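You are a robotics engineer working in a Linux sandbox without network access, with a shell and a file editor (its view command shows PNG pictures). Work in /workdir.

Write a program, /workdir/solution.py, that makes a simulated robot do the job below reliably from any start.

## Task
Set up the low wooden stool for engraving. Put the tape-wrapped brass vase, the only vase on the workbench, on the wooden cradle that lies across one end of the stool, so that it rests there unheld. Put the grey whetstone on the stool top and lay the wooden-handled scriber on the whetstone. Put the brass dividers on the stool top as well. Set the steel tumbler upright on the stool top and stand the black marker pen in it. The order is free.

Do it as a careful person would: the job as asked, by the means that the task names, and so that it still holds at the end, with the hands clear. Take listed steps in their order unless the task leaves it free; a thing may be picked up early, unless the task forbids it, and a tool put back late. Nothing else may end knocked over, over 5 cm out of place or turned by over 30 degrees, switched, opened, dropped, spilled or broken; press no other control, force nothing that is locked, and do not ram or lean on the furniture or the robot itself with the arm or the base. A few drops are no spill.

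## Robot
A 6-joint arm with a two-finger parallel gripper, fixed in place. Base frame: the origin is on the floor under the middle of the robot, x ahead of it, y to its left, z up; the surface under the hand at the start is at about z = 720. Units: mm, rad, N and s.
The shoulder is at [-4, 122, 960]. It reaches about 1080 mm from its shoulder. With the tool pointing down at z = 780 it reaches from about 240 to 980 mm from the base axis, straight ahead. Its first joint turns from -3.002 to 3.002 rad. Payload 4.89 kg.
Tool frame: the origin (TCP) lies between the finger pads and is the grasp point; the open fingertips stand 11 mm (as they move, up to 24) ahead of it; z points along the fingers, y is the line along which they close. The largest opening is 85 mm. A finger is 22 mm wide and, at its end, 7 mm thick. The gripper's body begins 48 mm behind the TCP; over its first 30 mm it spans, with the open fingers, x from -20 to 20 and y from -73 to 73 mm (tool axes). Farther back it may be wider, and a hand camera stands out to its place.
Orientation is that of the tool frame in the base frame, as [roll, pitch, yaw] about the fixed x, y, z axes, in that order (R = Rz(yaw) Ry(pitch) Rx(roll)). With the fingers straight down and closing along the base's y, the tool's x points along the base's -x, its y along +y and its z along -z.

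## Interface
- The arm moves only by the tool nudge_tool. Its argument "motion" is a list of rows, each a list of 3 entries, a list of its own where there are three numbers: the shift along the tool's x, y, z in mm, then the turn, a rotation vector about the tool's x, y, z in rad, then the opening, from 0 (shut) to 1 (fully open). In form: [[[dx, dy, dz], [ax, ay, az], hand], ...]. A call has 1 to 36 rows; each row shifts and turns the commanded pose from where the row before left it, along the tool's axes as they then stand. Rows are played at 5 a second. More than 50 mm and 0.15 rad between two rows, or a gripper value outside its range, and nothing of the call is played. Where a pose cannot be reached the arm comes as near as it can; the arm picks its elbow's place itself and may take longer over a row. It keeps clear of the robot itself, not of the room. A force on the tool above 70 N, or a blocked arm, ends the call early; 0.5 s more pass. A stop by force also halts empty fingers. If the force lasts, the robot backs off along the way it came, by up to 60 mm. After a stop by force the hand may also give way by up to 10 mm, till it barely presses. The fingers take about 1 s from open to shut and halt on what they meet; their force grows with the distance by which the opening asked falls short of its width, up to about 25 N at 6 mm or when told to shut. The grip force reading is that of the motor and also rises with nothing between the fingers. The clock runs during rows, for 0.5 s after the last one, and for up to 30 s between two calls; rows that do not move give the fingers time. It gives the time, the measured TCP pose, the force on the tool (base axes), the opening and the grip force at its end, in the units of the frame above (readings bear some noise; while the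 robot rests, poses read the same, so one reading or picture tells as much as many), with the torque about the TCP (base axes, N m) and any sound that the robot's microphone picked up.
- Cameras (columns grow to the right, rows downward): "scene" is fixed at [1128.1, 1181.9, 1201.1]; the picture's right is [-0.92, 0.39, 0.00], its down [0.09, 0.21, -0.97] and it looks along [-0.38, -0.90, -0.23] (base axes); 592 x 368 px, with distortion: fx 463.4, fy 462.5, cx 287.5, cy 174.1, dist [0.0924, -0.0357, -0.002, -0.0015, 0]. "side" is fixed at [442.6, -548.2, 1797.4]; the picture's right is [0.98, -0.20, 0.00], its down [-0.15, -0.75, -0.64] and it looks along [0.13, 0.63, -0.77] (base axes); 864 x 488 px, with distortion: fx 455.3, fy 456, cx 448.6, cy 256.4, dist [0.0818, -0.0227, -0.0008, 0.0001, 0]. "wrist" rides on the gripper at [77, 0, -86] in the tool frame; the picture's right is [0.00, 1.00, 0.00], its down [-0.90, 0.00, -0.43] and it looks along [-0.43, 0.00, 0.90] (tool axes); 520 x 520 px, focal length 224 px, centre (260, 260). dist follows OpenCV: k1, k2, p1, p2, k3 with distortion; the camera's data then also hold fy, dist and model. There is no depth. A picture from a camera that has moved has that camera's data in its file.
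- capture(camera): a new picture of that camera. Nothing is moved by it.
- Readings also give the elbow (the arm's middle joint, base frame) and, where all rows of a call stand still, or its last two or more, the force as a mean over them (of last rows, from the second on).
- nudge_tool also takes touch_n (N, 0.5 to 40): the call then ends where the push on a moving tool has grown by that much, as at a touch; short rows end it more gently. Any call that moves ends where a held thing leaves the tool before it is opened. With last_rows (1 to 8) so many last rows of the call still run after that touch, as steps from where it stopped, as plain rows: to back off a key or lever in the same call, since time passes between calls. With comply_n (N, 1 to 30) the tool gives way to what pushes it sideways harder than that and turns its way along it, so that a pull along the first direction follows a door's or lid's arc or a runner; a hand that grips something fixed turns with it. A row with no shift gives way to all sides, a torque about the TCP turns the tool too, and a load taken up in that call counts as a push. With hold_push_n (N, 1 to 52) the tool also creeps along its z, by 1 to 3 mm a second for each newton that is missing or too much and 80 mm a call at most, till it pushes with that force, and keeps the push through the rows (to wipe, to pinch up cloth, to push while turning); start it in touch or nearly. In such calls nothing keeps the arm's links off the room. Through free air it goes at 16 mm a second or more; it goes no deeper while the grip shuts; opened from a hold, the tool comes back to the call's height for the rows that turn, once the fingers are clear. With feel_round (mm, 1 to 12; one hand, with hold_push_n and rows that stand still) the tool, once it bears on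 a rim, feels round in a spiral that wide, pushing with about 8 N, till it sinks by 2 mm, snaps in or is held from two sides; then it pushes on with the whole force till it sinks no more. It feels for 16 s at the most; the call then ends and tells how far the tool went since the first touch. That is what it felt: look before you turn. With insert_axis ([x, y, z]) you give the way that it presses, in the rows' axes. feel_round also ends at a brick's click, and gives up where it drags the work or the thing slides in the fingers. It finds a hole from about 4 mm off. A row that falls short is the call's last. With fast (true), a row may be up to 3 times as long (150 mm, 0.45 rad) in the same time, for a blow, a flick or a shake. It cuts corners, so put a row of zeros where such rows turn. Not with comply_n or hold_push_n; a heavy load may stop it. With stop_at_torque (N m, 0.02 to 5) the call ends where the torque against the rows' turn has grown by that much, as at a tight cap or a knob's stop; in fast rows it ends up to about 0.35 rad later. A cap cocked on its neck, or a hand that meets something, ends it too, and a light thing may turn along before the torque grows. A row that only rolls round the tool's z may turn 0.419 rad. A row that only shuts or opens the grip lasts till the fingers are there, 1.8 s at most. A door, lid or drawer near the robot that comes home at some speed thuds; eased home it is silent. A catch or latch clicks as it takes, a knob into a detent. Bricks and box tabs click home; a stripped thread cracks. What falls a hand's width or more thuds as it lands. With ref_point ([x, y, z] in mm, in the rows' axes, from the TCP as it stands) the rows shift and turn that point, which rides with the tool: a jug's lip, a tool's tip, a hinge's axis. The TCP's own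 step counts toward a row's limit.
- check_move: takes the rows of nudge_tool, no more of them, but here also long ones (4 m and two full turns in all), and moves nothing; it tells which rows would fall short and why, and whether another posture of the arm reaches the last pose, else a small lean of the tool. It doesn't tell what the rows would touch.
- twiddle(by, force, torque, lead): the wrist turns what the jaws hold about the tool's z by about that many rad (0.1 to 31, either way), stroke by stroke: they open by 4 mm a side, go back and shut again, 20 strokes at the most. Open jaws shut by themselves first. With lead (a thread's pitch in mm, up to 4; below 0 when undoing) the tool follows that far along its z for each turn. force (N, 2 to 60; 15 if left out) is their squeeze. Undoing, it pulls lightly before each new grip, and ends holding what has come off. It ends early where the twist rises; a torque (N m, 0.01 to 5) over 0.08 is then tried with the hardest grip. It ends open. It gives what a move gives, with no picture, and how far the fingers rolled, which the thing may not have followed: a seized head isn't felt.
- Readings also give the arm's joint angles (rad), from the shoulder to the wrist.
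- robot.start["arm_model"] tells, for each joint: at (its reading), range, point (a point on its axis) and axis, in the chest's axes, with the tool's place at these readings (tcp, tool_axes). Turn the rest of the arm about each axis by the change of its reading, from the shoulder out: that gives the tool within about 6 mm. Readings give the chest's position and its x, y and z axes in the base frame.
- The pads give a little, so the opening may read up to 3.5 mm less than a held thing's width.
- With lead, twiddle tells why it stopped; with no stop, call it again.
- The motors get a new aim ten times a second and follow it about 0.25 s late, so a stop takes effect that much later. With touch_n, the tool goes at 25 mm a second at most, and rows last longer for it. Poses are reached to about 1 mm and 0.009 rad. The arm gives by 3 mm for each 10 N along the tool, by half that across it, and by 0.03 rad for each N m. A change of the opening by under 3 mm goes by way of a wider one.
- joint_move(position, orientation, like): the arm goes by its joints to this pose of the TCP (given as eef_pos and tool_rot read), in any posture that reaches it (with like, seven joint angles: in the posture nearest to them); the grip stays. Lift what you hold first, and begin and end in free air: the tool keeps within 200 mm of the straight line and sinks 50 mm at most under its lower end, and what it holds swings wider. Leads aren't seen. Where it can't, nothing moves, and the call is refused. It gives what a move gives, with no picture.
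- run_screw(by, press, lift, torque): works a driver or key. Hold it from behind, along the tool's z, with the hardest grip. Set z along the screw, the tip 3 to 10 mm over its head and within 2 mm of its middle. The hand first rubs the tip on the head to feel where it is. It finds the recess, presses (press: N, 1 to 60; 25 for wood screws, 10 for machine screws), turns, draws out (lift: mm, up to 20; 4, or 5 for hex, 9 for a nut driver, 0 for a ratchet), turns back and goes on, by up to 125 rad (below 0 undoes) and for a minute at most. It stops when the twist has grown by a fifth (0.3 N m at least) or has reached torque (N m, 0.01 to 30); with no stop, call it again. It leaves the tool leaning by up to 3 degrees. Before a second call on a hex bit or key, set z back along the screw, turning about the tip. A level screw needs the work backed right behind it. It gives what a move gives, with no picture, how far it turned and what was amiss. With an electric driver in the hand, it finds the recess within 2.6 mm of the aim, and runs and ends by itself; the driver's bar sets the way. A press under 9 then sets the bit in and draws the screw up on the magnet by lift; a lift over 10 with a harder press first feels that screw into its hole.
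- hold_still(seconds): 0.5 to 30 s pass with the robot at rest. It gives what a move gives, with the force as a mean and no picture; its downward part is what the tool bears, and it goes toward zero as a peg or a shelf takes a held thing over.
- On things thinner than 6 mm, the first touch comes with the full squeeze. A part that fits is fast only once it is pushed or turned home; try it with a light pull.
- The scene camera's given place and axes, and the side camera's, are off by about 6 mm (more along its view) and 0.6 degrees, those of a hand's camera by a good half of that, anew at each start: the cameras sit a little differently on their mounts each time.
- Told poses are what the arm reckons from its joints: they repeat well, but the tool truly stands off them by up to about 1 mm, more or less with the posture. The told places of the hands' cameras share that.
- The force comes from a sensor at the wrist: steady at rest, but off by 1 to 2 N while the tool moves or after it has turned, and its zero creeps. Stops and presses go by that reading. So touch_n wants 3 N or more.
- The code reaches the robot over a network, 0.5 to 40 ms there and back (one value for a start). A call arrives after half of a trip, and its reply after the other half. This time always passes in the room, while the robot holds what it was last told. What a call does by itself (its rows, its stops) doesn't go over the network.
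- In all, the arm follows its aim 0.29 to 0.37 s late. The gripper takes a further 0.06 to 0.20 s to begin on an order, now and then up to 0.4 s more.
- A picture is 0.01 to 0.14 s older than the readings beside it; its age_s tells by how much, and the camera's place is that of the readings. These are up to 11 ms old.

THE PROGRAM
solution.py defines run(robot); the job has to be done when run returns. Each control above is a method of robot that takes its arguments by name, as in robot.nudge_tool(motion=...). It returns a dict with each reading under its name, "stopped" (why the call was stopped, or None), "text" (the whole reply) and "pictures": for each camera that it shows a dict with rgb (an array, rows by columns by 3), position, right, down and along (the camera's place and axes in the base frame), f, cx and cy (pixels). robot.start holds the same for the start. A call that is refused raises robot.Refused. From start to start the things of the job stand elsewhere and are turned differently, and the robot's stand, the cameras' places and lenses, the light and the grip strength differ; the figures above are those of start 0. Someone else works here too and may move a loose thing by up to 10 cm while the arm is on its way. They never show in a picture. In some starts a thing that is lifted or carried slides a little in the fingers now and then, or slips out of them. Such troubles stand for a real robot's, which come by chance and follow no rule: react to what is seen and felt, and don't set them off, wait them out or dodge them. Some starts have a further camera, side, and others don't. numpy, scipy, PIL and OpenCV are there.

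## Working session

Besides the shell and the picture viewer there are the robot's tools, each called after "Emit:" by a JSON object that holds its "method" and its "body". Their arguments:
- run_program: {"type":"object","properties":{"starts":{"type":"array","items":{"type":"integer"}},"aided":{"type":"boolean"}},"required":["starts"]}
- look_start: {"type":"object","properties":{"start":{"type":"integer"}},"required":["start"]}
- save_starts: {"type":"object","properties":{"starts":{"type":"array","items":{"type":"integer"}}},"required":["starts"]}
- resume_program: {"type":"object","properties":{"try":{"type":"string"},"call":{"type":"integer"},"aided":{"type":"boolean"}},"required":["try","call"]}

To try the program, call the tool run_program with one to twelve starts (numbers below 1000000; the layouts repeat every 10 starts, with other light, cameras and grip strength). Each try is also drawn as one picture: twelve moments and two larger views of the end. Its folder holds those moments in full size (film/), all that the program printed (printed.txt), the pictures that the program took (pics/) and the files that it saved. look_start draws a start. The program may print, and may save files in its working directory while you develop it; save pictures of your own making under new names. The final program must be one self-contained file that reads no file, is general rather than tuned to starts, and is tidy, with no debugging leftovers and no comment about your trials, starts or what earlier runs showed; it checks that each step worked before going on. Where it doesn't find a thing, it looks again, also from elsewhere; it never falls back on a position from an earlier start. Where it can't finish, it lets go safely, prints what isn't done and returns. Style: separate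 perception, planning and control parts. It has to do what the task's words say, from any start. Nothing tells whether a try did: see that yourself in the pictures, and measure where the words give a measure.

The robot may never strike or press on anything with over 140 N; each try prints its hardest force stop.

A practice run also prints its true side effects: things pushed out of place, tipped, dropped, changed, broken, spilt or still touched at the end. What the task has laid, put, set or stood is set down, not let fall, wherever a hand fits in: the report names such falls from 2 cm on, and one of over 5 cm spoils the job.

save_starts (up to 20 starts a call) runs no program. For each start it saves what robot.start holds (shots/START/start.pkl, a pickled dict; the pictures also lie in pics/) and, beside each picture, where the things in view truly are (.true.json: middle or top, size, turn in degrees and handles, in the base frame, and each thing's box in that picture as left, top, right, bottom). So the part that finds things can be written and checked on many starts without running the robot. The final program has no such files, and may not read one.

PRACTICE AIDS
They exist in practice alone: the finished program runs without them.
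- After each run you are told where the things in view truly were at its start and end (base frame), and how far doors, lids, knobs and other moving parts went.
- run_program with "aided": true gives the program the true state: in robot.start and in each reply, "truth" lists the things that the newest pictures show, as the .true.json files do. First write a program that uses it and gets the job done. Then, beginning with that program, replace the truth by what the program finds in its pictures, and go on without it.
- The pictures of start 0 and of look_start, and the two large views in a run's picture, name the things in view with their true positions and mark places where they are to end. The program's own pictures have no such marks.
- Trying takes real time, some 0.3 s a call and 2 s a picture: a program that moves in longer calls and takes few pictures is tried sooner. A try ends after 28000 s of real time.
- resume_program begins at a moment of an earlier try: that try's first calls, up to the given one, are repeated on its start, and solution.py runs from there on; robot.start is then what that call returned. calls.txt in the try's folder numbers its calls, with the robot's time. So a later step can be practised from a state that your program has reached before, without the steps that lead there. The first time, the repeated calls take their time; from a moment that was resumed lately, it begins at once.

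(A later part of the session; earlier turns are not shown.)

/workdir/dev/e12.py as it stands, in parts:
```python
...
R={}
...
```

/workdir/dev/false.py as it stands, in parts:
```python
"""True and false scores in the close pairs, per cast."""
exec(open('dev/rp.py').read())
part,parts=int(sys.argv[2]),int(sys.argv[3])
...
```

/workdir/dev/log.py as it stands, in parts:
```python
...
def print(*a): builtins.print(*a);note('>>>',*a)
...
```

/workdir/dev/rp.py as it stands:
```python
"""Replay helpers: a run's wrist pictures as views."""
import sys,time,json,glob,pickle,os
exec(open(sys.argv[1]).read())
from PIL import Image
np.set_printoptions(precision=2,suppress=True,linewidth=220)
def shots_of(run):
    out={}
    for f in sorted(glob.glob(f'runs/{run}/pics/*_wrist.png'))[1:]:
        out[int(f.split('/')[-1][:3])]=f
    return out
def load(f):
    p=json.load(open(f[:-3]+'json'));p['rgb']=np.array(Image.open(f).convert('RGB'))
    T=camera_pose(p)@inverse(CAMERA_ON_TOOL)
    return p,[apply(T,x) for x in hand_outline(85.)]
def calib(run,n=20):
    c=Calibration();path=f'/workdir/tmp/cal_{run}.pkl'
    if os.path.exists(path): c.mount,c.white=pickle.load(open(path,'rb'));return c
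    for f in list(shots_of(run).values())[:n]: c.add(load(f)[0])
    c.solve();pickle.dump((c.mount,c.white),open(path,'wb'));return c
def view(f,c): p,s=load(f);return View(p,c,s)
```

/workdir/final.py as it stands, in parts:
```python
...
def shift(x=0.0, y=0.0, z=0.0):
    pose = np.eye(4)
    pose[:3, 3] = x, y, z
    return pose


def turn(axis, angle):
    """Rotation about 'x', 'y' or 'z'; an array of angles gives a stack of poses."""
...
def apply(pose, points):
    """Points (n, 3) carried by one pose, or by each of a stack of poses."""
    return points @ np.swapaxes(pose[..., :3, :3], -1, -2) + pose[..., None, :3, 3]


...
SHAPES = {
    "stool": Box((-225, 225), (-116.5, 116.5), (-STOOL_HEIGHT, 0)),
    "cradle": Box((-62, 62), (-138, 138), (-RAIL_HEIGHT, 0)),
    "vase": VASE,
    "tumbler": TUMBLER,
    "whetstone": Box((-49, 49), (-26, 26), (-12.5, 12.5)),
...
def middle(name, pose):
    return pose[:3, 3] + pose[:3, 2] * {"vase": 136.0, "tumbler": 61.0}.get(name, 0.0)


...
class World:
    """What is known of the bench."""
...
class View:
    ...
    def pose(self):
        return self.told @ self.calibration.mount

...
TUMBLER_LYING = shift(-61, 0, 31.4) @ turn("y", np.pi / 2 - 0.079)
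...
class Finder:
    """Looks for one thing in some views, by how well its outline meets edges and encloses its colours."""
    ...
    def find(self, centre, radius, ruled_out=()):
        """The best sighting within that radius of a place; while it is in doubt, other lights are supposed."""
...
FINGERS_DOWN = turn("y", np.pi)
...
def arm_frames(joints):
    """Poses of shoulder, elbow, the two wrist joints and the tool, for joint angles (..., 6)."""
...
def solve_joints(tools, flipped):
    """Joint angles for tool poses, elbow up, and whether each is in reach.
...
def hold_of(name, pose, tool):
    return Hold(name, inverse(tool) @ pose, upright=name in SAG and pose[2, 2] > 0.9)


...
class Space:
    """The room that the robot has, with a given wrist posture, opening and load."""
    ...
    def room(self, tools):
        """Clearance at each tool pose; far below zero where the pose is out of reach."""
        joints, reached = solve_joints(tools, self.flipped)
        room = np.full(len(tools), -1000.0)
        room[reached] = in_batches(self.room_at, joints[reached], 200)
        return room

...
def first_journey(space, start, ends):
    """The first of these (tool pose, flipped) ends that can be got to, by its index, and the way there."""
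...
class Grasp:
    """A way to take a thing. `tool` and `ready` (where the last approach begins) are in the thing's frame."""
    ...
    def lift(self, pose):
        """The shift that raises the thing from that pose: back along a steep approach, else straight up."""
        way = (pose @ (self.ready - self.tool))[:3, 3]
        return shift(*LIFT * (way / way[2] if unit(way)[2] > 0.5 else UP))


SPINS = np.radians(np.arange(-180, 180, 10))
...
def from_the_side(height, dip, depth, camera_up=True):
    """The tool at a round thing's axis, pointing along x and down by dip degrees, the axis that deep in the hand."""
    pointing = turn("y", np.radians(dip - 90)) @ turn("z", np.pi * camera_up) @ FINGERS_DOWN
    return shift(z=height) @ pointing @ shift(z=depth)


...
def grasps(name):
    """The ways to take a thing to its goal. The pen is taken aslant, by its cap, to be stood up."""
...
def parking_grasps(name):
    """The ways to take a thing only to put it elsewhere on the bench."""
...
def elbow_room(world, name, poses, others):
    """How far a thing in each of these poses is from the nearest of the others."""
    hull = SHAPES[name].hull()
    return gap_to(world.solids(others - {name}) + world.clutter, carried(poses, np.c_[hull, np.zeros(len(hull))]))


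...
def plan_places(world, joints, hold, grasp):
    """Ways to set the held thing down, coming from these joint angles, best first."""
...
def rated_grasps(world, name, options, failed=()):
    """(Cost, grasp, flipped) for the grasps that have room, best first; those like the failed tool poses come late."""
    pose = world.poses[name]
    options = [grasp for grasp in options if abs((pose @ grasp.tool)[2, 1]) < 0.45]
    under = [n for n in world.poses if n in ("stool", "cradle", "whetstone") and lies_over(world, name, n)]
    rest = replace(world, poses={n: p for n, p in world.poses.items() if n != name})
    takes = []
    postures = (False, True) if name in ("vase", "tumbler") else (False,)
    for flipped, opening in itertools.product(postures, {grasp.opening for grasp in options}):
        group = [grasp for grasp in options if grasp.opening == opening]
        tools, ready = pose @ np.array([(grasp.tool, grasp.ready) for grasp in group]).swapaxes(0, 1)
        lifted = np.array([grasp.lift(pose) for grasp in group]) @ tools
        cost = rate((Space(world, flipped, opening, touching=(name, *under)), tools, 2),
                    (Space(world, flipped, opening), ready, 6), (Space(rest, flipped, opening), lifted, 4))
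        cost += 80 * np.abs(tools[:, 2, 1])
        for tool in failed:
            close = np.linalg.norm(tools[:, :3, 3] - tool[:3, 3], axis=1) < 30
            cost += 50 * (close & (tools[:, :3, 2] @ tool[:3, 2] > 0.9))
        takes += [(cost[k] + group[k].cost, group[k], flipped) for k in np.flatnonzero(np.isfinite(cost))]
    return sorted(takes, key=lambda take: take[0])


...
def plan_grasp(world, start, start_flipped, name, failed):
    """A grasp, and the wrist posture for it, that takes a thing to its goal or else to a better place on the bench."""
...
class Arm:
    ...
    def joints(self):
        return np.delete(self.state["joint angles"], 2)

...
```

Emit:
{"method": "resume_program", "body": {"try": "040_start154", "call": 162, "aided": true}}

```text
start 154: the program ran to its end; ended at 399 s after 2 calls; force stops 0; side effects: tumbler tipped; picture: runs/042_start154/film.png
truly, at the start (base frame, mm): tape-wrapped brass vase middle [459.0, -156.0, 856.0], turned 114.0 degrees; wooden vase cradle middle [999.0, 207.0, 994.0], turned 90.0 degrees; whetstone middle [340.0, 458.0, 732.0], turned 103.0 degrees; stool top top [760.0, 196.0, 975.0], turned 90.0 degrees; engraving scriber middle [853.0, 262.0, 980.0], turned -170.0 degrees; brass dividers middle [366.0, 127.0, 724.0], turned -18.0 degrees; steel tumbler middle [705.0, 586.0, 781.0], turned -157.0 degrees; marker pen middle [419.0, 473.0, 728.0], turned -180.0 degrees
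truly, at the end (base frame, mm): tape-wrapped brass vase middle [989.0, 209.0, 1149.0], turned -8.0 degrees; wooden vase cradle middle [999.0, 207.0, 994.0], turned 90.0 degrees; whetstone middle [692.0, 246.0, 987.0], turned 90.0 degrees; stool top top [760.0, 196.0, 975.0], turned 90.0 degrees; engraving scriber middle [690.0, 246.0, 1005.0], turned 180.0 degrees; brass dividers middle [745.0, 125.0, 979.0], turned 1.0 degrees; steel tumbler middle [910.0, 443.0, 760.0], turned -72.0 degrees; marker pen middle [419.0, 473.0, 728.0], turned -180.0 degrees; white wrapper strip middle [877.0, 529.0, 720.0], its own corners [[897.0, 531.0, 720.0], [895.0, 538.0, 720.0], [857.0, 527.0, 720.0], [858.0, 520.0, 720.0]], 100% lying open; low work stool middle [830.0, 196.0, 853.0], turned 90.0 degrees; neck end cradle nut middle [1048.0, 296.0, 994.0], turned to 0.0 degrees (shut 0.0, open 10080.0); black rag middle [996.0, 582.0, 724.0], its own corners [[1052.0, 556.0, 721.0], [1016.0, 643.0, 722.0], [963.0, 632.0, 721.0], [963.0, 515.0, 725.0]], 100% lying open; sliding cradle bar middle [1028.0, 205.0, 994.0], slid to 0.0 (shut 0.0, open 35.0); green wrapper scrap middle [1040.0, 637.0, 720.0], its own corners [[1051.0, 624.0, 720.0], [1042.0, 654.0, 720.0], [1029.0, 650.0, 720.0], [1038.0, 620.0, 720.0]], 100% lying open; fennel sachet strip middle [1116.0, 587.0, 722.0], turned 97.0 degrees; grey cord middle [940.0, 108.0, 993.0]
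truly, parts that move: dividers leg turns from 0 (shut) to 70 (open) degrees: 0 at the start, 0 to 0.1 on the way, -0 at the end; foot end cradle nut turns from 0 (shut) to 10080 (open) degrees: 0 at the start, 0 to 0 on the way, -0 at the end; sliding cradle bar slides from 0 (shut) to 35 (open) mm: -0 at the start, -0 to -0 on the way, 0 at the end; neck end cradle nut turns from 0 (shut) to 10080 (open) degrees: 0 at the start, 0 to 0 on the way, 0 at the end; cycle key turns from -40 (shut) to 40 (open) degrees: 0 at the start, 0 to 0 on the way, 0 at the end; long silver key turns from -40 (shut) to 40 (open) degrees: 0 at the start, 0 to 0 on the way, 0 at the end
taken
{'name': 'steel tumbler', 'centre': [910.0, 443.0, 760.0], 'size': [83.0, 81.0, 122.0], 'yaw': -72.0, 'tilt': 86, 'foot_top_z': [699.0, 821.0]}
```

```bash
cd /workdir && cp dev/cand_039.py solution.py && cp dev/cand_039.py dev/good_040.py && cmp solution.py final.py && echo restored; ls dev tmp | head -120; cat dev/ed.py dev/build.sh; cat dev/fake.py
```

```text
restored
dev:
base0.py
build.sh
cal0.py
cam.py
cand_037.py
cand_039.py
chk.py
dbg1.py
ds.py
e1.py
e10.py
e11.py
e12.py
e13.py
e2.py
e3.py
e4.py
e5.py
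e6.py
e60.py
e61.py
e62.py
e63.py
e64.py
e7.py
e70.py
e71.py
e72.py
e73.py
e74.py
e75.py
e8.py
e9.py
ed.py
ex1.py
ex2.py
ex3.py
ex4.py
ex5.py
ex6.py
ex7.py
ex8.py
f1.py
fake.py
false.py
false2.py
feas.py
feas2.py
good_033.py
good_040.py
hand.py
hook.py
hook2.py
hook3.py
l76.py
log.py
ly.py
lye.py
lying.pkl
lym.py
lyp.py
lyq.py
lyw.py
marg.py
mem.py
mkly.py
mont.py
p1.py
p2.py
p2sum.py
p3.py
p4.py
p5.py
p6.py
p7.py
p8.py
prof.py
prof2.py
rp.py
show.py
stand.py
stone.py
summ.py
t1.py
t2.py
t3.py
tell.py
tones.py
where.py
x100.py
x104.py
xroute.py

tmp:
a.png
b.png
c.png
c1.py
cal_019_start21.pkl
cal_019_start22.pkl
cal_019_start23.pkl
cal_019_start24.pkl
cal_019_start26.pkl
cal_019_start27.pkl
cal_019_start28.pkl
cal_019_start29.pkl
cal_020_start1.pkl
cal_020_start15.pkl
cal_020_start31.pkl
cal_020_start38.pkl
cal_020_start7.pkl
cal_020_start8.pkl
cal_021_start30.pkl
cal_021_start32.pkl
cal_021_start33.pkl
cal_021_start34.pkl
cal_021_start36.pkl
cal_021_start39.pkl
cal_024_start32.pkl
def edit(path,*pairs):
    s=open(path).read()
    for a,b in pairs:
        assert s.count(a)==1,(path,a,s.count(a))
        s=s.replace(a,b)
    open(path,'w').write(s)
def between(path,start,end,new):
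    s=open(path).read();a=s.index(start);b=s.index(end,a) if end else len(s)
    open(path,'w').write(s[:a]+new+s[b:])
cd /workdir; cat src/a_model.py src/b_view.py src/b_look.py src/b_find.py src/c_plan.py src/c_task.py src/d_control.py src/e_job.py > final.py
cp final.py solution.py; [ -n "$1" ] && cat dev/log.py >> solution.py; [ "$1" = hook ] && cat dev/hook.py >> solution.py; python -c "import ast;ast.parse(open('/workdir/solution.py').read())"; wc -l solution.py
"""Kinematic dry runs on random layouts, with perfect perception, slips and moved things."""
import sys,time,traceback,builtins
exec(open(sys.argv[1]).read())
np.set_printoptions(precision=0,suppress=True,linewidth=200)
VERB=len(sys.argv)>4
def rest(name,x,y,yaw,world,k=0,top=2000.):
    look=LOOKS[name][k];z=ground(world,name,np.array([[x,y,top]]))[0]
    return shift(x,y,z)@turn('z',yaw)@look.rest
def free(world,name,P,m):
    h=apply(P,SHAPES[name].hull());sp=np.c_[h,np.zeros(len(h))][None]
    lv=h[:,2].min()
    oth=world.solids([n for n in world.poses if n!=name and not(n=='stool' and lv>900)])+world.clutter+STAND[:1]
    if lv>900 and not (np.abs(apply(inverse(world.poses['stool']),middle(name,P)[None])[0,:2])<np.array(STOOL_HALF)-15).all(): return False
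    return gap_to(oth,sp)[0]>m
def layout(rng):
    w=World();a=rng.choice([0,0,0,0,0,0,np.pi/4,-np.pi/4]);F=turn('z',a)@shift(rng.choice([776,826]),rng.choice([-154,-54,46,146,196,246]) if not a else -np.sign(a)*rng.choice([154,54,204]),975)
    w.poses['stool']=F;w.poses['cradle']=F@shift(152,9,38)
    w.poses['scriber']=rest('scriber',*(F@shift(27,66))[:2,3],a+np.radians(-170),w)
    w.poses['pen']=rest('pen',*(F@shift(-407,277))[:2,3],a+np.pi,w)
    for p in((-90,-400),(-10,-450),(70,-470)): w.clutter.append((Box((-60,60),(-60,60),(0,110)),F@shift(*p,-255)))
    for n,xr,yr in(('vase',(-520,-360),(-370,90)),('whetstone',(-530,-370),(20,400)),('dividers',(-560,-370),(-200,200)),('tumbler',(-380,-40),(370,680))):
        for _ in range(999):
            x,y=(F@shift(rng.uniform(*xr),rng.uniform(*yr)))[:2,3];P=rest(n,x,y,rng.uniform(-3.14,3.14),w)
            if free(w,n,P,45 if n!='vase' else 60) and 310<np.hypot(x,y)<1030: w.poses[n]=P;break
        else: return layout(rng)
    return w
class Fake:
    class Refused(Exception): pass
    def __init__(s,seed):
        s.rng=np.random.default_rng(seed);s.w=layout(s.rng);s.q=np.array([0.483,-0.15,1.407,1.257,1.571,0.483]);s.T=arm_frames(s.q)[-1]
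        s.width=85.;s.held=None;s.want=None;s.t=0;s.notes=[];s.start=s.state()
        s.slip=s.rng.choice(['tumbler','tumbler','tumbler','pen','dividers','scriber','whetstone','vase','none']);s.slip_at=s.rng.integers(6,45)
        s.mover=s.rng.choice(['tumbler','pen','dividers','scriber','whetstone','vase','none'])
    def state(s,stopped=None):
        return {'eef_pos':s.T[:3,3].tolist(),'tool_rot':roll_pitch_yaw(s.T),'width':s.width,'joint angles':np.insert(s.q,2,0).tolist(),'stopped':stopped,'t':s.t}
    def capture(s,camera):
        C=s.T@CAMERA_ON_TOOL;return {'pictures':{'wrist':{'position':C[:3,3],'C':C}}}
    def joint_move(s,position,orientation,like):
        s.q=np.delete(like,2);s.T=arm_frames(s.q)[-1];s.t+=3;return s.state()
    def scatter(s,n,c,r,k):
        for i in range(999):
            d=s.rng.normal(0,r+i/5,2);P=rest(n,c[0]+d[0],c[1]+d[1],s.rng.uniform(-3.14,3.14),s.w,k,ground(s.w,n,c[None])[0]+50)
            if free(s.w,n,P,3): s.w.poses[n]=P;return P
    def nudge_tool(s,motion,touch_n=None):
        assert 1<=len(motion)<=36
        for d,r,h in motion:
            assert np.linalg.norm(d)<=50 and np.linalg.norm(r)<=0.15,(d,r)
            T=s.T@twist(np.r_[d,r]);s.t+=0.2;q,ok=solve_joints(T,s.q[4]<0)
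            if not ok: s.notes.append('UNREACH')
            if touch_n and T[2,3]<s.T[2,3]-0.3:
                if s.held:
                    n=s.held.name;P=T@s.held.pose;pts=apply(P,SHAPES[n].hull());lo=pts[pts[:,2].argmin()]
                    g=ground(s.w,n,middle(n,P)[None])[0]+(TUMBLER_FLOOR-2 if n=='pen' and abs(P[2,0])>.7 else 0)
                else:
                    pts=apply(T,finger_balls(s.width)[:,:3]);lo=pts[pts[:,2].argmin()]-4.5*UP;g=ground(s.w,'scriber',lo[None])[0] if s.want and s.want[1].grounded else 0
                if lo[2]<g-1: return s.state('touch')
            s.T,s.q=T,q
            if h==0 and not s.held and s.width>0 and s.want:
                n,g=s.want;s.want=None
                if distance(s.w.poses[n]@g.tool,T)<16: s.held=hold_of(n,s.w.poses.pop(n),T);s.width=g.width;s.rows=0
                else: s.width=0
            elif h>0:
                s.width=85*h
                if s.held:
                    n=s.held.name;P=T@s.held.pose;s.held=None
                    if n=='pen' and abs(P[2,0])>.7: s.pen_in=True
                    else:
                        if n in SAG: k=0 if P[2,2]>.7 else 2 if P[2,2]<-.7 else 1;look=LOOKS[n][k];P=max((P@turn('z',a) for a in SPINS),key=lambda Q:look.rest[2,:3]@Q[2,:3])
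                        else: look=LOOKS[n][0]
                        S=P@inverse(look.rest)
                        s.w.poses[n]=rest(n,S[0,3],S[1,3],heading(S),s.w,[l is look for l in LOOKS[n]].index(True),P[2,3])
                        if abs(s.w.poses[n][2,3]-P[2,3])>16: s.notes.append(f'FALL {n}')
            if s.held:
                s.rows+=1
                if s.slip==s.held.name and s.rows==s.slip_at:
                    n=s.slip;s.slip=None;c=middle(n,T@s.held.pose);s.held=None;s.width=0
                    k={'tumbler':s.rng.choice([0,2,1,1,1,2,2]),'vase':s.rng.choice([0,1]),'whetstone':s.rng.choice([0,1,1,1])}.get(n,0)
                    P=s.scatter(n,c,60 if n in('tumbler','pen') else 25,k);s.notes.append(f'slip {n} k{k} at {middle(n,P)} h{np.degrees(heading(P@inverse(LOOKS[n][k].rest))):.0f}');return s.state('left the tool')
        return s.state()
class Finder:
    def __init__(s,world,name,views): s.name,s.views=name,views
    def seen(s):
        if s.name not in R.w.poses: return 0
        m=middle(s.name,R.w.poses[s.name]);n=0
        for p,_ in s.views:
            l=apply(inverse(p['C']),m[None])[0];line=np.linspace(m+15*UP,p['C'][:3,3],30)
            n+=bool(l[2]>0 and abs(l[0])<1.1*l[2] and -1.1*l[2]<l[1]<.7*l[2] and (s.name=='stool' or gap_to(R.w.solids([k for k in ('stool','vase','tumbler') if k!=s.name and s.name!='cradle']),np.c_[line,np.zeros(30)][None])[0]>0))
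        return n
    def find(s,c,r,out=()):
        if s.seen() and np.hypot(*(middle(s.name,R.w.poses[s.name])-c)[:2])<r: return Sighting(.6,R.w.poses[s.name].copy())
        return Sighting()
    def track(s): return R.w.poses[s.name].copy() if s.seen() else None
Lookout.views=lambda s,shots:shots
other_brassware=lambda w,v:list(R.w.clutter)
_take=Job.take
def take(s,n,g): R.want=(n,g);return _take(s,n,g)
Job.take=take
_pg=plan_grasp
def plan_grasp(w,a,f,n,failed):
    r=_pg(w,a,f,n,failed)
    if r[0].cost>50 and not r[0].parking: R.notes.append(f'{n} grasp cost {r[0].cost:.0f}')
    if R.mover==n:
        R.mover=None;old=R.w.poses[n]
        for _ in range(99):
            d=R.rng.uniform(40,100)*unit(R.rng.normal(size=2));P=shift(*d)@old
            if free(R.w,n,P,15) and ground(R.w,n,P[None,:3,3])==ground(R.w,n,old[None,:3,3]): R.w.poses[n]=P;R.notes.append(f'moved {n} {middle(n,P)}');break
    return r
def print(*a): R.notes.append(' '.join(map(str,a)))
if __name__=='__main__':
  for seed in (range(int(sys.argv[2]),int(sys.argv[3])) if ',' not in sys.argv[2] else map(int,sys.argv[2].strip(',').split(','))):
    R=Fake(seed);t=time.time()
    if VERB: builtins.print({n:(middle(n,p),round(np.degrees(heading(p)))) for n,p in R.w.poses.items()})
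    try: run(R)
    except Exception: R.notes.append(traceback.format_exc()[-600:])
    N=[n for n,_ in itertools.groupby(R.notes)]
    builtins.print(seed,'OK ' if N[-1].startswith('The stool') else 'FAIL',f'{time.time()-t:.0f}s t{R.t:.0f}',' | '.join(N[:-1] if N[-1].startswith('The stool') else N),flush=True)
```

```bash
cd /workdir && export OMP_NUM_THREADS=1 OPENBLAS_NUM_THREADS=1 && cat > dev/x154.py <<'EOF'
exec(open('dev/rp.py').read())
run_='040_start154';S=shots_of(run_);c=calib(run_)
w=World();F=shift(826,196,975);w.poses['stool']=F;w.poses['cradle']=F@shift(152,9,38)
w.poses['vase']=shift(989,209,1013);w.poses['whetstone']=shift(692,246,987.5);w.poses['scriber']=shift(690,246,1006);w.poses['dividers']=shift(745,125,979);w.poses['pen']=shift(419,473,727.5)@turn('z',-np.pi/2)
keys=sorted(S);print(keys[-24:])
vs=[view(S[k],c) for k in keys[-6:-4]]
s=Finder(w,'tumbler',vs).find(np.array([910,443,760.]),170);print(s.score,middle('tumbler',s.pose),s.pose[:3,2])
w.poses['tumbler']=s.pose
w.spots=[np.array(x,float) for x in ((459,-156),(340,458),(366,127),(705,586),(419,473))]
pickle.dump(w.poses,open('tmp/w154.pkl','wb'))
for nm,g in(('grasps',grasps('tumbler')),('parking',parking_grasps('tumbler'))):
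    t=rated_grasps(w,'tumbler',g);print(nm,len(g),len(t),[(round(x[0]),(s.pose@x[1].tool)[:3,2],x[2]) for x in t[:8]])
g=[x for x in parking_grasps('tumbler') if abs((s.pose@x.tool)[2,1])<0.45 and (s.pose@x.tool)[2,2]<0]
for x in g[::1]:
    T=s.pose@x.tool;R=s.pose@x.ready
    if abs(T[2,1])<0.1: print(T[:3,2],T[:3,0],[ (bool(solve_joints(T,f)[1]),round(Space(w,f,85,touching=('tumbler',)).room(T[None])[0]),round(Space(w,f,85).room(R[None])[0])) for f in (False,True)])
EOF
python dev/x154.py final.py; sed -n 120,146p src/b_look.py
```

```text
[154, 160, 162, 165, 167, 172, 182, 184, 187, 189, 192, 195, 198, 200, 203, 206, 209, 211, 214, 217, 220, 222, 225, 227]
0.3285971602202049 [910.62 445.03 761.21] [0.93 0.36 0.08]
grasps 252 0 []
parking 504 0 []
[ 0.07  0.03 -1.  ] [0.93 0.36 0.08] [(False, -1000, -1000), (False, -1000, -1000)]
[ 0.07  0.03 -1.  ] [-0.93 -0.36 -0.08] [(False, -1000, -1000), (False, -1000, -1000)]
[-0.25 -0.1  -0.96] [ 0.9   0.35 -0.27] [(False, -1000, -1000), (False, -1000, -1000)]
[-0.25 -0.1  -0.96] [-0.9  -0.35  0.27] [(False, -1000, -1000), (False, -1000, -1000)]
[ 0.39  0.15 -0.91] [0.85 0.33 0.42] [(False, -1000, -1000), (False, -1000, -1000)]
[ 0.39  0.15 -0.91] [-0.85 -0.33 -0.42] [(True, -63, -40), (False, -1000, -1000)]
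[-0.47 -0.18 -0.86] [ 0.8   0.31 -0.51] [(False, -1000, -1000), (False, -1000, -1000)]
[-0.47 -0.18 -0.86] [-0.8  -0.31  0.51] [(False, -1000, -1000), (False, -1000, -1000)]
[ 0.59  0.23 -0.77] [0.72 0.28 0.64] [(False, -1000, -1000), (False, -1000, -1000)]
[ 0.59  0.23 -0.77] [-0.72 -0.28 -0.64] [(True, -55, -55), (False, -1000, -1000)]
[-0.64 -0.25 -0.73] [ 0.68  0.26 -0.69] [(False, -1000, -1000), (False, -1000, -1000)]
[-0.64 -0.25 -0.73] [-0.68 -0.26  0.69] [(False, -1000, -1000), (False, -1000, -1000)]
[ 0.74  0.29 -0.61] [0.57 0.22 0.79] [(False, -1000, -1000), (False, -1000, -21)]
[ 0.74  0.29 -0.61] [-0.57 -0.22 -0.79] [(True, -51, -73), (False, -1000, -1000)]

def stone_look(roll, width, height, weight):
    face = Patch(strip((-49, width / 2), (49, width / 2)), "stone", 7, turn("x", -roll) @ shift(z=height / 2))
    rest = shift(z=height / 2) @ turn("x", roll)
    return Look(rest, [face], (weight,), (height, width / 3, 62), 7, headings(16, np.pi))


STOOL_TOP = Patch(strip((-225, 116.5), (225, 116.5)), "pale wood", 22)
RAILS = [Patch(strip((x - 14, 132), (x + 14, 132)), "dark wood", 9) for x in (-45, 45)]
VASE_PARTS = [Contour(VASE, 7, "brass", 8), Patch(disc(14), "hollow", 5, shift(z=273))]
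TUMBLER_SIDE = Contour(TUMBLER, 6, "steel", 7)
TUMBLER_GRAIN = [Grain(TUMBLER, (10, 22, 34, 80, 92, 104, 114), True), Grain(TUMBLER, (1, 121), False)]
TUMBLER_MOUTH = Patch(disc(41), "hollow", 7, shift(z=122))
TUMBLER_FOOT = Patch(disc(31), "steel", 7, turn("y", np.pi))
SCRIBER_PARTS = [Patch(strip((-62, 6.3), (-30, 6.3), (5, 4.8)), "handle", 4, rod=True),
                 Patch(strip((15, 2), (50, 2)), "steel", 2, rod=True),
                 Patch(strip((51, 2), (64, 1)), "bright", 2, rod=True)]
DIVIDERS_PARTS = [Patch(strip((-48, 9.5), (71, 4.5)), "brass", 3, shift(z=2)),
                  Patch(strip((-87, 10), (-48, 9.5)), "steel", 4, shift(z=2)),
                  Patch(disc(12, -99), "steel", 4, shift(z=3))]
PEN_PARTS = [Patch(strip((-53, 6.3), (6, 6.8)), "black", 4, rod=True),
             Patch(strip((6, 7), (17, 7)), "gilt", 4, rod=True),
             Patch(strip((17, 7.3), (54, 7)), "black", 4, rod=True)]
VASE_LYING = shift(-170, 0, 55) @ turn("y", np.pi / 2 - 0.024)
TUMBLER_LYING = shift(-61, 0, 31.4) @ turn("y", np.pi / 2 - 0.079)
TUMBLER_INVERTED = shift(z=122) @ turn("y", np.pi)
LOOKS = {
```

```bash
cd /workdir && ls -d runs/*_start* | wc -l; grep -l "tumbler: it slipped" runs/*/printed.txt | tr '\n' ' '; echo; grep -h "slipped" runs/0[2-4]*/printed.txt | sort | uniq -c; for f in $(grep -l "tumbler: it slipped" runs/0[2-4]*/out.txt); do echo "## $f"; grep -B3 -A6 "tumbler: it slipped" $f | grep -v "^--" | cut -c1-170 | grep -i "raised\|find\|grip\|slipped"; done | head -90
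```

```text
142
runs/020_start1/printed.txt runs/020_start15/printed.txt runs/021_start33/printed.txt runs/021_start34/printed.txt runs/021_start36/printed.txt runs/021_start39/printed.txt runs/024_start32/printed.txt runs/024_start41/printed.txt runs/027_start32/printed.txt runs/032_start62/printed.txt runs/033_start76/printed.txt runs/037_start110/printed.txt runs/037_start116/printed.txt runs/040_start154/printed.txt 
      1 case 0 it slipped out of the fingers
      2 case 2 it slipped out of the fingers
      1 case 3 it slipped out of the fingers
     18 dividers: it slipped out of the fingers
      1 it slipped out of the fingers
     10 pen: it slipped out of the fingers
     10 scriber: it slipped out of the fingers
      2 tumbler, on its way back: it slipped out of the fingers
     15 tumbler: it slipped out of the fingers
      1 vase: it slipped out of the fingers
     21 whetstone: it slipped out of the fingers
## runs/020_start1/out.txt
    grip 0 -> 68.4 at [579.1 803.9 761.9]
    play raised it slipped out of the fingers [690.5 674.3 896.5] w 0.0
    go raised it slipped out of the fingers [690.5 674.3 896.5] w 0.0
>>> tumbler: it slipped out of the fingers
    find tumbler pic46 n2 r325 score 0.62 [659.9 733.9 781. ] up 1.0 err [0.9 0.9 0. ] tilt 0 3s
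    find tumbler pic48 n2 r168 score 0.64 [659.9 733.9 781. ] up 1.0 err [0.9 0.9 0. ] tilt 0 3s
## runs/020_start15/out.txt
    grip 0 -> 67.3 at [559.2 727.3 761. ]
    play raised it slipped out of the fingers [663.  611.7 920.8] w 0.0
    go raised it slipped out of the fingers [663.  611.7 920.8] w 0.0
>>> tumbler: it slipped out of the fingers
    find tumbler pic43 n2 r325 score 0.48 [635.5 684.7 783.5] up 1.0 err [ 1.5 -1.3  2.5] tilt 0 4s
    find tumbler pic45 n2 r168 score 0.55 [636.5 685.7 781. ] up 1.0 err [ 2.5 -0.3  0. ] tilt 0 2s
## runs/021_start33/out.txt
    play raised it slipped out of the fingers [ 772.8  335.8 1099.7] w 0.0
    go raised it slipped out of the fingers [ 772.8  335.8 1099.7] w 0.0
>>> tumbler: it slipped out of the fingers
    find tumbler pic54 n2 r325 score 0.27 [1044.8  385.8  756.2] up 0.1 err [351.8 111.8  -3.8] tilt 86 BAD 8s
    find tumbler pic54 n1 r245 score 0.28 [592.4 338.8 783.5] up -1.0 err [-100.6   64.8   23.5] tilt 86 BAD 3s
## runs/021_start34/out.txt
    play raised it slipped out of the fingers [ 843.5  207.6 1123.5] w 0.0
    go raised it slipped out of the fingers [ 843.5  207.6 1123.5] w 0.0
>>> tumbler: it slipped out of the fingers
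    find tumbler pic63 n2 r325 score 0.40 [ 834.4  205.5 1036. ] up 1.0 err [ 1.4 -1.5  0. ] tilt 0 5s
    find tumbler pic65 n2 r168 score 0.44 [ 834.   206.5 1036. ] up 1.0 err [ 1.  -0.5  0. ] tilt 0 4s
## runs/021_start36/out.txt
    play raised it slipped out of the fingers [ 784.5  259.6 1056.4] w 0.0
    go raised it slipped out of the fingers [ 784.5  259.6 1056.4] w 0.0
>>> tumbler: it slipped out of the fingers
    find tumbler pic71 n2 r325 score 0.39 [864.  367.4 756.2] up 0.1 err [ 1.  -0.6 -0.8] tilt 86 5s
## runs/021_start39/out.txt
    play raised it slipped out of the fingers [ 765.5  207.9 1118.2] w 0.0
    go raised it slipped out of the fingers [ 765.5  207.9 1118.2] w 0.0
>>> tumbler: it slipped out of the fingers
    find tumbler pic55 n2 r325 score 0.40 [ 752.6  201.  1038.5] up 1.0 err [-0.4 -1.   2.5] tilt 0 5s
    find tumbler pic57 n2 r168 score 0.43 [ 753.6  202.4 1036. ] up 1.0 err [0.6 0.4 0. ] tilt 0 4s
## runs/024_start32/out.txt
    grip 0 -> 68.4 at [ 77.7 709.6 761.5]
    play raised it slipped out of the fingers [ 77.5 708.8 806.3] w 0.0
>>> tumbler: it slipped out of the fingers
    find tumbler pic45 n2 r325 score 0.37 [ 45.1 787.3 758.7] up 0.1 err [-1.9 -0.7  1.7] tilt 86 2s
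    find tumbler pic47 n2 r168 score 0.39 [ 45.9 788.2 756.2] up 0.1 err [-1.1  0.2 -0.8] tilt 86 2s
    grip 0 -> 68.0 at [ 51.4 769.3 753.9]
    play raised it slipped out of the fingers [ 266.1  543.9 1121.3] w 0.0
    go raised it slipped out of the fingers [ 266.1  543.9 1121.3] w 0.0
>>> tumbler: it slipped out of the fingers
    find tumbler pic50 n2 r325 score 0.48 [ 54.4 624.3 781. ] up -1.0 err [-1.6 -1.7  0. ] tilt 180 3s
    find tumbler pic52 n2 r168 score 0.31 [ 45.  617.3 786. ] up -1.0 err [-11.   -8.7   5. ] tilt 180 BAD 1s
## runs/024_start41/out.txt
    grip 0 -> 66.8 at [544.5 866.6 760.2]
    play raised it slipped out of the fingers [ 767.   525.2 1045.8] w 0.0
    go raised it slipped out of the fingers [ 767.   525.2 1045.8] w 0.0
>>> tumbler: it slipped out of the fingers
    find tumbler pic40 n2 r325 score 0.29 [721.5 477.5 758.7] up 0.1 err [ 0.5 -0.5 -0.3] tilt 84 3s
    find tumbler pic42 n2 r168 score 0.31 [722.3 476.4 758.7] up 0.1 err [ 1.3 -1.6 -0.3] tilt 84 2s
## runs/027_start32/out.txt
    grip 0 -> 68.8 at [ 65.9 619.6 757.1]
    play raised it slipped out of the fingers [ 58.2 625.6 962.4] w 0.0
    go raised it slipped out of the fingers [ 58.2 625.6 962.4] w 0.0
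>>> tumbler: it slipped out of the fingers
    find tumbler pic34 n2 r325 score 0.32 [ 96.4 703.5 756.2] up 0.1 err [-3.6 -6.5 -0.8] tilt 86 2s
    find tumbler pic36 n2 r168 score 0.46 [ 99.7 709.3 756.2] up 0.1 err [-0.3 -0.7 -0.8] tilt 86 1s
```

```bash
cd /workdir && export OMP_NUM_THREADS=1 OPENBLAS_NUM_THREADS=1 && cat > dev/cover.py <<'EOF'
import sys,time,pickle
exec(open(sys.argv[1]).read().replace("[2, 1]) < 0.45]","[2, 1]) < TILT]"))
TILT=0.45
np.set_printoptions(precision=2,suppress=True,linewidth=200)
def body(heights,dips,depths):
    return [Grasp(*(turn("z", spin) @ [hand, hand @ shift(z=-back)]), 85, 70, 85, abs(dip), sideways=True)
      for h in heights for dip in dips for dep,back in depths for cu in (True,False) for hand in [from_the_side(h,dip,dep,cu)] for spin in SPINS]
def rim(leans):
    out=[]
    for spin, lean, flip in itertools.product(SPINS[::2], leans, (0, np.pi)):
        tool = (turn("z", spin) @ shift(0, 38.6, 96 + abs(lean) / 6) @ turn("x", -0.08) @ turn("y", np.radians(lean))
                @ turn("z", flip) @ FINGERS_DOWN @ shift(z=-12))
        out.append(Grasp(tool, shift(z=50) @ tool, 30, 7, 24, 80 + 0.3 * abs(lean)))
    return out
FAM={'now':(grasps('tumbler')+parking_grasps('tumbler'),.45),
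 'dips':(body((50,),(-60,-70,60,70,10,-10),((0,85),)),.45),
 'heights':(body((22,75),(0,20,-20,35,-35,48,-48,60,-60,-70),((0,85),)),.45),
 'shallow':(body((22,50,75),(0,20,-20,35,-35,48,-48,60,-60),((-14,70),)),.45),
 'tilt':(body((22,50,75),(0,20,-20,35,-35,48,-48,60,-60),((-14,70),)),.66),
 'rim':(rim((0,15,-15,30,-30,45,-45,55,-55)),1.1)}
rng=np.random.default_rng(0);res=[]
while len(res)<int(sys.argv[2]):
    w=World();F=shift(rng.choice([776,826]),rng.choice([146,196,196,246]),975);w.poses['stool']=F;w.poses['cradle']=F@shift(152,9,38)
    w.poses['vase']=F@shift(152,9,38);w.poses['whetstone']=F@shift(-135,50,12.5);w.poses['scriber']=F@shift(-135,50,31);w.poses['dividers']=F@shift(-80,-72,4)
    x,y=rng.normal((760,F[1,3]+270),(130,130));h=rng.uniform(-np.pi,np.pi)
    P=shift(x,y,720)@turn('z',h)@TUMBLER_LYING
    if elbow_room(w,'tumbler',P[None],set(SHAPES))[0]<3: continue
    w.poses['tumbler']=P;r={}
    for k,(g,TILT) in FAM.items():
        g=[a for a in g if (P@a.tool)[2,2]<0.05]
        r[k]=len(rated_grasps(w,'tumbler',g))
        if k=='now' and r[k]: break
    res.append((x-F[0,3],y-F[1,3],h,r))
    if not r['now']: print(round(x),round(y),'rel',round(y-F[1,3]),'h',round(np.degrees(h)),r,flush=True)
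print('now',np.mean([r[3]['now']>0 for r in res]))
for k in FAM: print(k,np.mean([r[3]['now']>0 or r[3].get(k,0)>0 for r in res]))
print('all',np.mean([any(r[3].values()) for r in res]))
EOF
time python dev/cover.py final.py 120
```

```text
807 686 rel 440 h 83 {'now': 0, 'dips': 0, 'heights': 0, 'shallow': 0, 'tilt': 2, 'rim': 0}
732 354 rel 108 h -117 {'now': 0, 'dips': 0, 'heights': 0, 'shallow': 0, 'tilt': 0, 'rim': 0}
938 330 rel 184 h 53 {'now': 0, 'dips': 0, 'heights': 0, 'shallow': 0, 'tilt': 0, 'rim': 0}
772 369 rel 173 h 173 {'now': 0, 'dips': 0, 'heights': 0, 'shallow': 0, 'tilt': 0, 'rim': 7}
789 335 rel 139 h -40 {'now': 0, 'dips': 0, 'heights': 0, 'shallow': 0, 'tilt': 0, 'rim': 0}
957 641 rel 445 h -58 {'now': 0, 'dips': 0, 'heights': 0, 'shallow': 0, 'tilt': 0, 'rim': 0}
931 462 rel 316 h -94 {'now': 0, 'dips': 0, 'heights': 0, 'shallow': 0, 'tilt': 0, 'rim': 0}
845 349 rel 103 h -126 {'now': 0, 'dips': 0, 'heights': 0, 'shallow': 0, 'tilt': 0, 'rim': 0}
850 312 rel 116 h -161 {'now': 0, 'dips': 0, 'heights': 0, 'shallow': 0, 'tilt': 0, 'rim': 0}
882 522 rel 276 h -1 {'now': 0, 'dips': 0, 'heights': 2, 'shallow': 4, 'tilt': 9, 'rim': 0}
678 417 rel 221 h 84 {'now': 0, 'dips': 0, 'heights': 0, 'shallow': 12, 'tilt': 25, 'rim': 13}
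842 542 rel 346 h 82 {'now': 0, 'dips': 0, 'heights': 0, 'shallow': 0, 'tilt': 10, 'rim': 0}
980 479 rel 233 h 131 {'now': 0, 'dips': 0, 'heights': 0, 'shallow': 0, 'tilt': 0, 'rim': 0}
684 342 rel 96 h -96 {'now': 0, 'dips': 0, 'heights': 0, 'shallow': 0, 'tilt': 0, 'rim': 0}
889 495 rel 249 h 14 {'now': 0, 'dips': 0, 'heights': 0, 'shallow': 0, 'tilt': 0, 'rim': 0}
810 390 rel 194 h -174 {'now': 0, 'dips': 0, 'heights': 0, 'shallow': 0, 'tilt': 0, 'rim': 1}
854 626 rel 380 h -25 {'now': 0, 'dips': 0, 'heights': 2, 'shallow': 6, 'tilt': 12, 'rim': 0}
870 526 rel 280 h -93 {'now': 0, 'dips': 0, 'heights': 0, 'shallow': 0, 'tilt': 0, 'rim': 0}
932 464 rel 268 h 165 {'now': 0, 'dips': 0, 'heights': 0, 'shallow': 0, 'tilt': 0, 'rim': 0}
910 159 rel -37 h 125 {'now': 0, 'dips': 0, 'heights': 0, 'shallow': 0, 'tilt': 6, 'rim': 0}
900 428 rel 232 h -81 {'now': 0, 'dips': 0, 'heights': 0, 'shallow': 0, 'tilt': 0, 'rim': 0}
746 262 rel 116 h -4 {'now': 0, 'dips': 0, 'heights': 0, 'shallow': 0, 'tilt': 0, 'rim': 0}
721 447 rel 201 h -83 {'now': 0, 'dips': 0, 'heights': 2, 'shallow': 6, 'tilt': 10, 'rim': 0}
879 655 rel 409 h 137 {'now': 0, 'dips': 0, 'heights': 0, 'shallow': 0, 'tilt': 0, 'rim': 0}
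894 214 rel 18 h -129 {'now': 0, 'dips': 0, 'heights': 0, 'shallow': 0, 'tilt': 1, 'rim': 0}
828 454 rel 208 h -110 {'now': 0, 'dips': 0, 'heights': 0, 'shallow': 0, 'tilt': 0, 'rim': 0}
684 405 rel 209 h 62 {'now': 0, 'dips': 0, 'heights': 2, 'shallow': 4, 'tilt': 45, 'rim': 4}
937 596 rel 400 h 3 {'now': 0, 'dips': 0, 'heights': 0, 'shallow': 0, 'tilt': 0, 'rim': 0}
781 358 rel 162 h -50 {'now': 0, 'dips': 0, 'heights': 4, 'shallow': 13, 'tilt': 21, 'rim': 0}
701 327 rel 131 h -33 {'now': 0, 'dips': 0, 'heights': 19, 'shallow': 22, 'tilt': 34, 'rim': 0}
860 337 rel 191 h -130 {'now': 0, 'dips': 0, 'heights': 0, 'shallow': 0, 'tilt': 0, 'rim': 0}
586 339 rel 143 h 1 {'now': 0, 'dips': 0, 'heights': 39, 'shallow': 68, 'tilt': 125, 'rim': 0}
775 277 rel 131 h -9 {'now': 0, 'dips': 0, 'heights': 0, 'shallow': 0, 'tilt': 0, 'rim': 0}
855 314 rel 118 h -136 {'now': 0, 'dips': 0, 'heights': 0, 'shallow': 0, 'tilt': 0, 'rim': 0}
858 391 rel 145 h 143 {'now': 0, 'dips': 0, 'heights': 0, 'shallow': 0, 'tilt': 0, 'rim': 0}
799 302 rel 106 h 25 {'now': 0, 'dips': 0, 'heights': 0, 'shallow': 0, 'tilt': 0, 'rim': 0}
819 500 rel 304 h 91 {'now': 0, 'dips': 0, 'heights': 0, 'shallow': 4, 'tilt': 10, 'rim': 0}
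678 473 rel 277 h 81 {'now': 0, 'dips': 0, 'heights': 8, 'shallow': 26, 'tilt': 86, 'rim': 4}
783 361 rel 165 h 71 {'now': 0, 'dips': 0, 'heights': 0, 'shallow': 0, 'tilt': 0, 'rim': 0}
848 511 rel 315 h -49 {'now': 0, 'dips': 0, 'heights': 8, 'shallow': 17, 'tilt': 33, 'rim': 0}
796 484 rel 238 h 32 {'now': 0, 'dips': 0, 'heights': 0, 'shallow': 0, 'tilt': 2, 'rim': 0}
1023 415 rel 219 h 31 {'now': 0, 'dips': 0, 'heights': 0, 'shallow': 0, 'tilt': 0, 'rim': 0}
711 360 rel 164 h 90 {'now': 0, 'dips': 0, 'heights': 0, 'shallow': 1, 'tilt': 6, 'rim': 12}
911 325 rel 129 h 65 {'now': 0, 'dips': 0, 'heights': 0, 'shallow': 0, 'tilt': 0, 'rim': 0}
818 419 rel 223 h 31 {'now': 0, 'dips': 0, 'heights': 0, 'shallow': 0, 'tilt': 0, 'rim': 0}
903 424 rel 228 h -98 {'now': 0, 'dips': 0, 'heights': 0, 'shallow': 0, 'tilt': 0, 'rim': 0}
784 459 rel 213 h 13 {'now': 0, 'dips': 0, 'heights': 0, 'shallow': 0, 'tilt': 0, 'rim': 0}
741 272 rel 76 h 45 {'now': 0, 'dips': 0, 'heights': 0, 'shallow': 0, 'tilt': 0, 'rim': 0}
940 607 rel 411 h 31 {'now': 0, 'dips': 0, 'heights': 0, 'shallow': 0, 'tilt': 0, 'rim': 0}
715 318 rel 122 h -77 {'now': 0, 'dips': 0, 'heights': 0, 'shallow': 3, 'tilt': 11, 'rim': 0}
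831 496 rel 250 h 123 {'now': 0, 'dips': 0, 'heights': 0, 'shallow': 0, 'tilt': 0, 'rim': 5}
936 458 rel 262 h -124 {'now': 0, 'dips': 0, 'heights': 0, 'shallow': 0, 'tilt': 0, 'rim': 0}
898 566 rel 370 h -47 {'now': 0, 'dips': 0, 'heights': 0, 'shallow': 0, 'tilt': 2, 'rim': 0}
927 396 rel 200 h -40 {'now': 0, 'dips': 0, 'heights': 0, 'shallow': 0, 'tilt': 0, 'rim': 0}
912 405 rel 259 h 114 {'now': 0, 'dips': 0, 'heights': 0, 'shallow': 0, 'tilt': 1, 'rim': 5}
803 312 rel 166 h -37 {'now': 0, 'dips': 0, 'heights': 1, 'shallow': 2, 'tilt': 10, 'rim': 0}
715 140 rel -56 h 28 {'now': 0, 'dips': 0, 'heights': 0, 'shallow': 0, 'tilt': 8, 'rim': 0}
957 487 rel 291 h 63 {'now': 0, 'dips': 0, 'heights': 0, 'shallow': 0, 'tilt': 0, 'rim': 0}
989 403 rel 207 h -42 {'now': 0, 'dips': 0, 'heights': 0, 'shallow': 0, 'tilt': 0, 'rim': 0}
760 313 rel 167 h -86 {'now': 0, 'dips': 0, 'heights': 6, 'shallow': 12, 'tilt': 19, 'rim': 0}
846 342 rel 96 h 5 {'now': 0, 'dips': 0, 'heights': 0, 'shallow': 0, 'tilt': 0, 'rim': 0}
819 296 rel 50 h 156 {'now': 0, 'dips': 0, 'heights': 0, 'shallow': 0, 'tilt': 0, 'rim': 0}
799 465 rel 269 h -114 {'now': 0, 'dips': 0, 'heights': 0, 'shallow': 2, 'tilt': 10, 'rim': 0}
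now 0.475
now 0.475
dips 0.475
heights 0.5666666666666667
shallow 0.6083333333333333
tilt 0.675
rim 0.5416666666666666
all 0.7
real	1m2.112s
user	0m50.979s
sys	0m0.964s
```

```bash
cd /workdir && export OMP_NUM_THREADS=1 OPENBLAS_NUM_THREADS=1 && cat > dev/paths.py <<'EOF'
import sys,time,pickle
exec(open(sys.argv[1]).read())
np.set_printoptions(precision=0,suppress=True,linewidth=200)
L=[(826,146,0,772,630),(776,196,0,543,864),(693,476,45,80,709),(776,196,0,664,624),(826,196,0,705,586),(776,196,0,596,648),(826,-154,0,674,450),(776,196,0,615,662),(826,246,0,455,687),(776,196,0,437,792)]
def world(x,y,a,tx,ty):
    w=World();F=shift(x,y,975)@turn('z',np.radians(a));w.poses['stool']=F;w.poses['cradle']=F@shift(152,9,38)
    w.poses['vase']=F@shift(152,9,38);w.poses['whetstone']=F@shift(-135,50,12.5);w.poses['scriber']=F@shift(-135,50,31);w.poses['dividers']=F@shift(-80,-72,4)
    w.poses['pen']=F@shift(-407,277,-247.5)@turn('z',-np.pi/2);w.poses['tumbler']=shift(tx,ty,720);return w
def path(w):
    start=shift(*w.poses['tumbler'][:2,3]*.8,1050)@FINGERS_DOWN
    g,f=plan_grasp(w,start,False,'tumbler',[]);P=w.poses['tumbler'];T=P@g.tool;h=hold_of('tumbler',P,T);A=g.lift(P)@T
    pl=plan_places(w,solve_joints(A,f)[0],h,g);i,way=first_journey(Space(w,f,70,h),A,[(p.above,p.flipped) for p in pl])
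    pts=[T[None,:3,3],A[None,:3,3]];kinds=[]
    for leg in way:
        if isinstance(leg,Crossing):
            q=np.tile(leg.joints,(9,1));q[:,4]=np.linspace(-leg.joints[4],leg.joints[4],9);pts.append(arm_frames(q)[-1][:,:3,3]);kinds.append('X')
        else: pts.append(leg[:,:3,3]);kinds.append('-')
    return g,f,pl[i],pts,kinds
if __name__=='__main__':
    import cv2
    img=np.full((1000,1600,3),255,np.uint8)
    for k,l in enumerate(L):
        w=world(*l);g,f,p,pts,kinds=path(w)
        print(k,'flip',f,'->',p.flipped,''.join(kinds),'len',round(sum(np.linalg.norm(np.diff(a,axis=0),axis=1).sum() for a in pts)),[a[-1] for a in pts])
        o=np.array([(k%5)*320+20,(k//5)*450+330]);px=lambda q:tuple(int(v) for v in o+np.array([q[0],-q[1]])*.28)
        c=apply(w.poses['stool'],np.array([[-225,-116,0],[225,-116,0],[225,116,0],[-225,116,0.]]));cv2.polylines(img,[np.array([px(q) for q in c])],True,(0,0,0))
        cv2.circle(img,px((60,0)),10,(0,0,0));cv2.circle(img,px((60,0)),int(900*.28),(200,200,200)) if 0 else None
        for q in np.vstack(pts):
            t=np.clip((q[2]-760)/380,0,1);cv2.circle(img,px(q),3,(int(255*(1-t)),0,int(255*t)),-1)
    cv2.imwrite('/tmp/paths.png',img)
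EOF
python dev/paths.py final.py
```

```text
0 flip True -> True -- len 759 [array([774., 631., 761.]), array([774., 631., 806.]), array([ 774.,  631., 1076.]), array([ 816.,  160., 1086.])]
1 flip True -> True --- len 900 [array([544., 865., 761.]), array([544., 865., 806.]), array([544., 865., 896.]), array([ 766.,  210., 1126.]), array([ 766.,  210., 1086.])]
2 flip True -> True --- len 923 [array([ 79., 711., 761.]), array([ 79., 711., 806.]), array([  79.,  711., 1016.]), array([ 676.,  479., 1126.]), array([ 676.,  479., 1086.])]
3 flip True -> True -- len 715 [array([666., 624., 761.]), array([666., 624., 806.]), array([ 666.,  624., 1076.]), array([ 766.,  210., 1086.])]
4 flip True -> True --- len 667 [array([707., 586., 761.]), array([707., 586., 806.]), array([ 707.,  586., 1016.]), array([ 816.,  210., 1126.]), array([ 816.,  210., 1086.])]
5 flip True -> True --- len 743 [array([598., 649., 761.]), array([598., 649., 806.]), array([ 598.,  649., 1016.]), array([ 766.,  210., 1126.]), array([ 766.,  210., 1086.])]
6 flip True -> True --- len 887 [array([675., 451., 761.]), array([675., 451., 806.]), array([ 675.,  451., 1016.]), array([ 816., -140., 1126.]), array([ 816., -140., 1086.])]
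7 flip True -> True --- len 751 [array([617., 663., 761.]), array([617., 663., 806.]), array([ 617.,  663., 1016.]), array([ 766.,  210., 1126.]), array([ 766.,  210., 1086.])]
8 flip True -> True --- len 826 [array([456., 688., 761.]), array([456., 688., 806.]), array([456., 688., 896.]), array([ 816.,  260., 1176.]), array([ 816.,  260., 1086.])]
9 flip True -> True --- len 907 [array([438., 794., 761.]), array([438., 794., 806.]), array([438., 794., 956.]), array([ 766.,  210., 1126.]), array([ 766.,  210., 1086.])]
```

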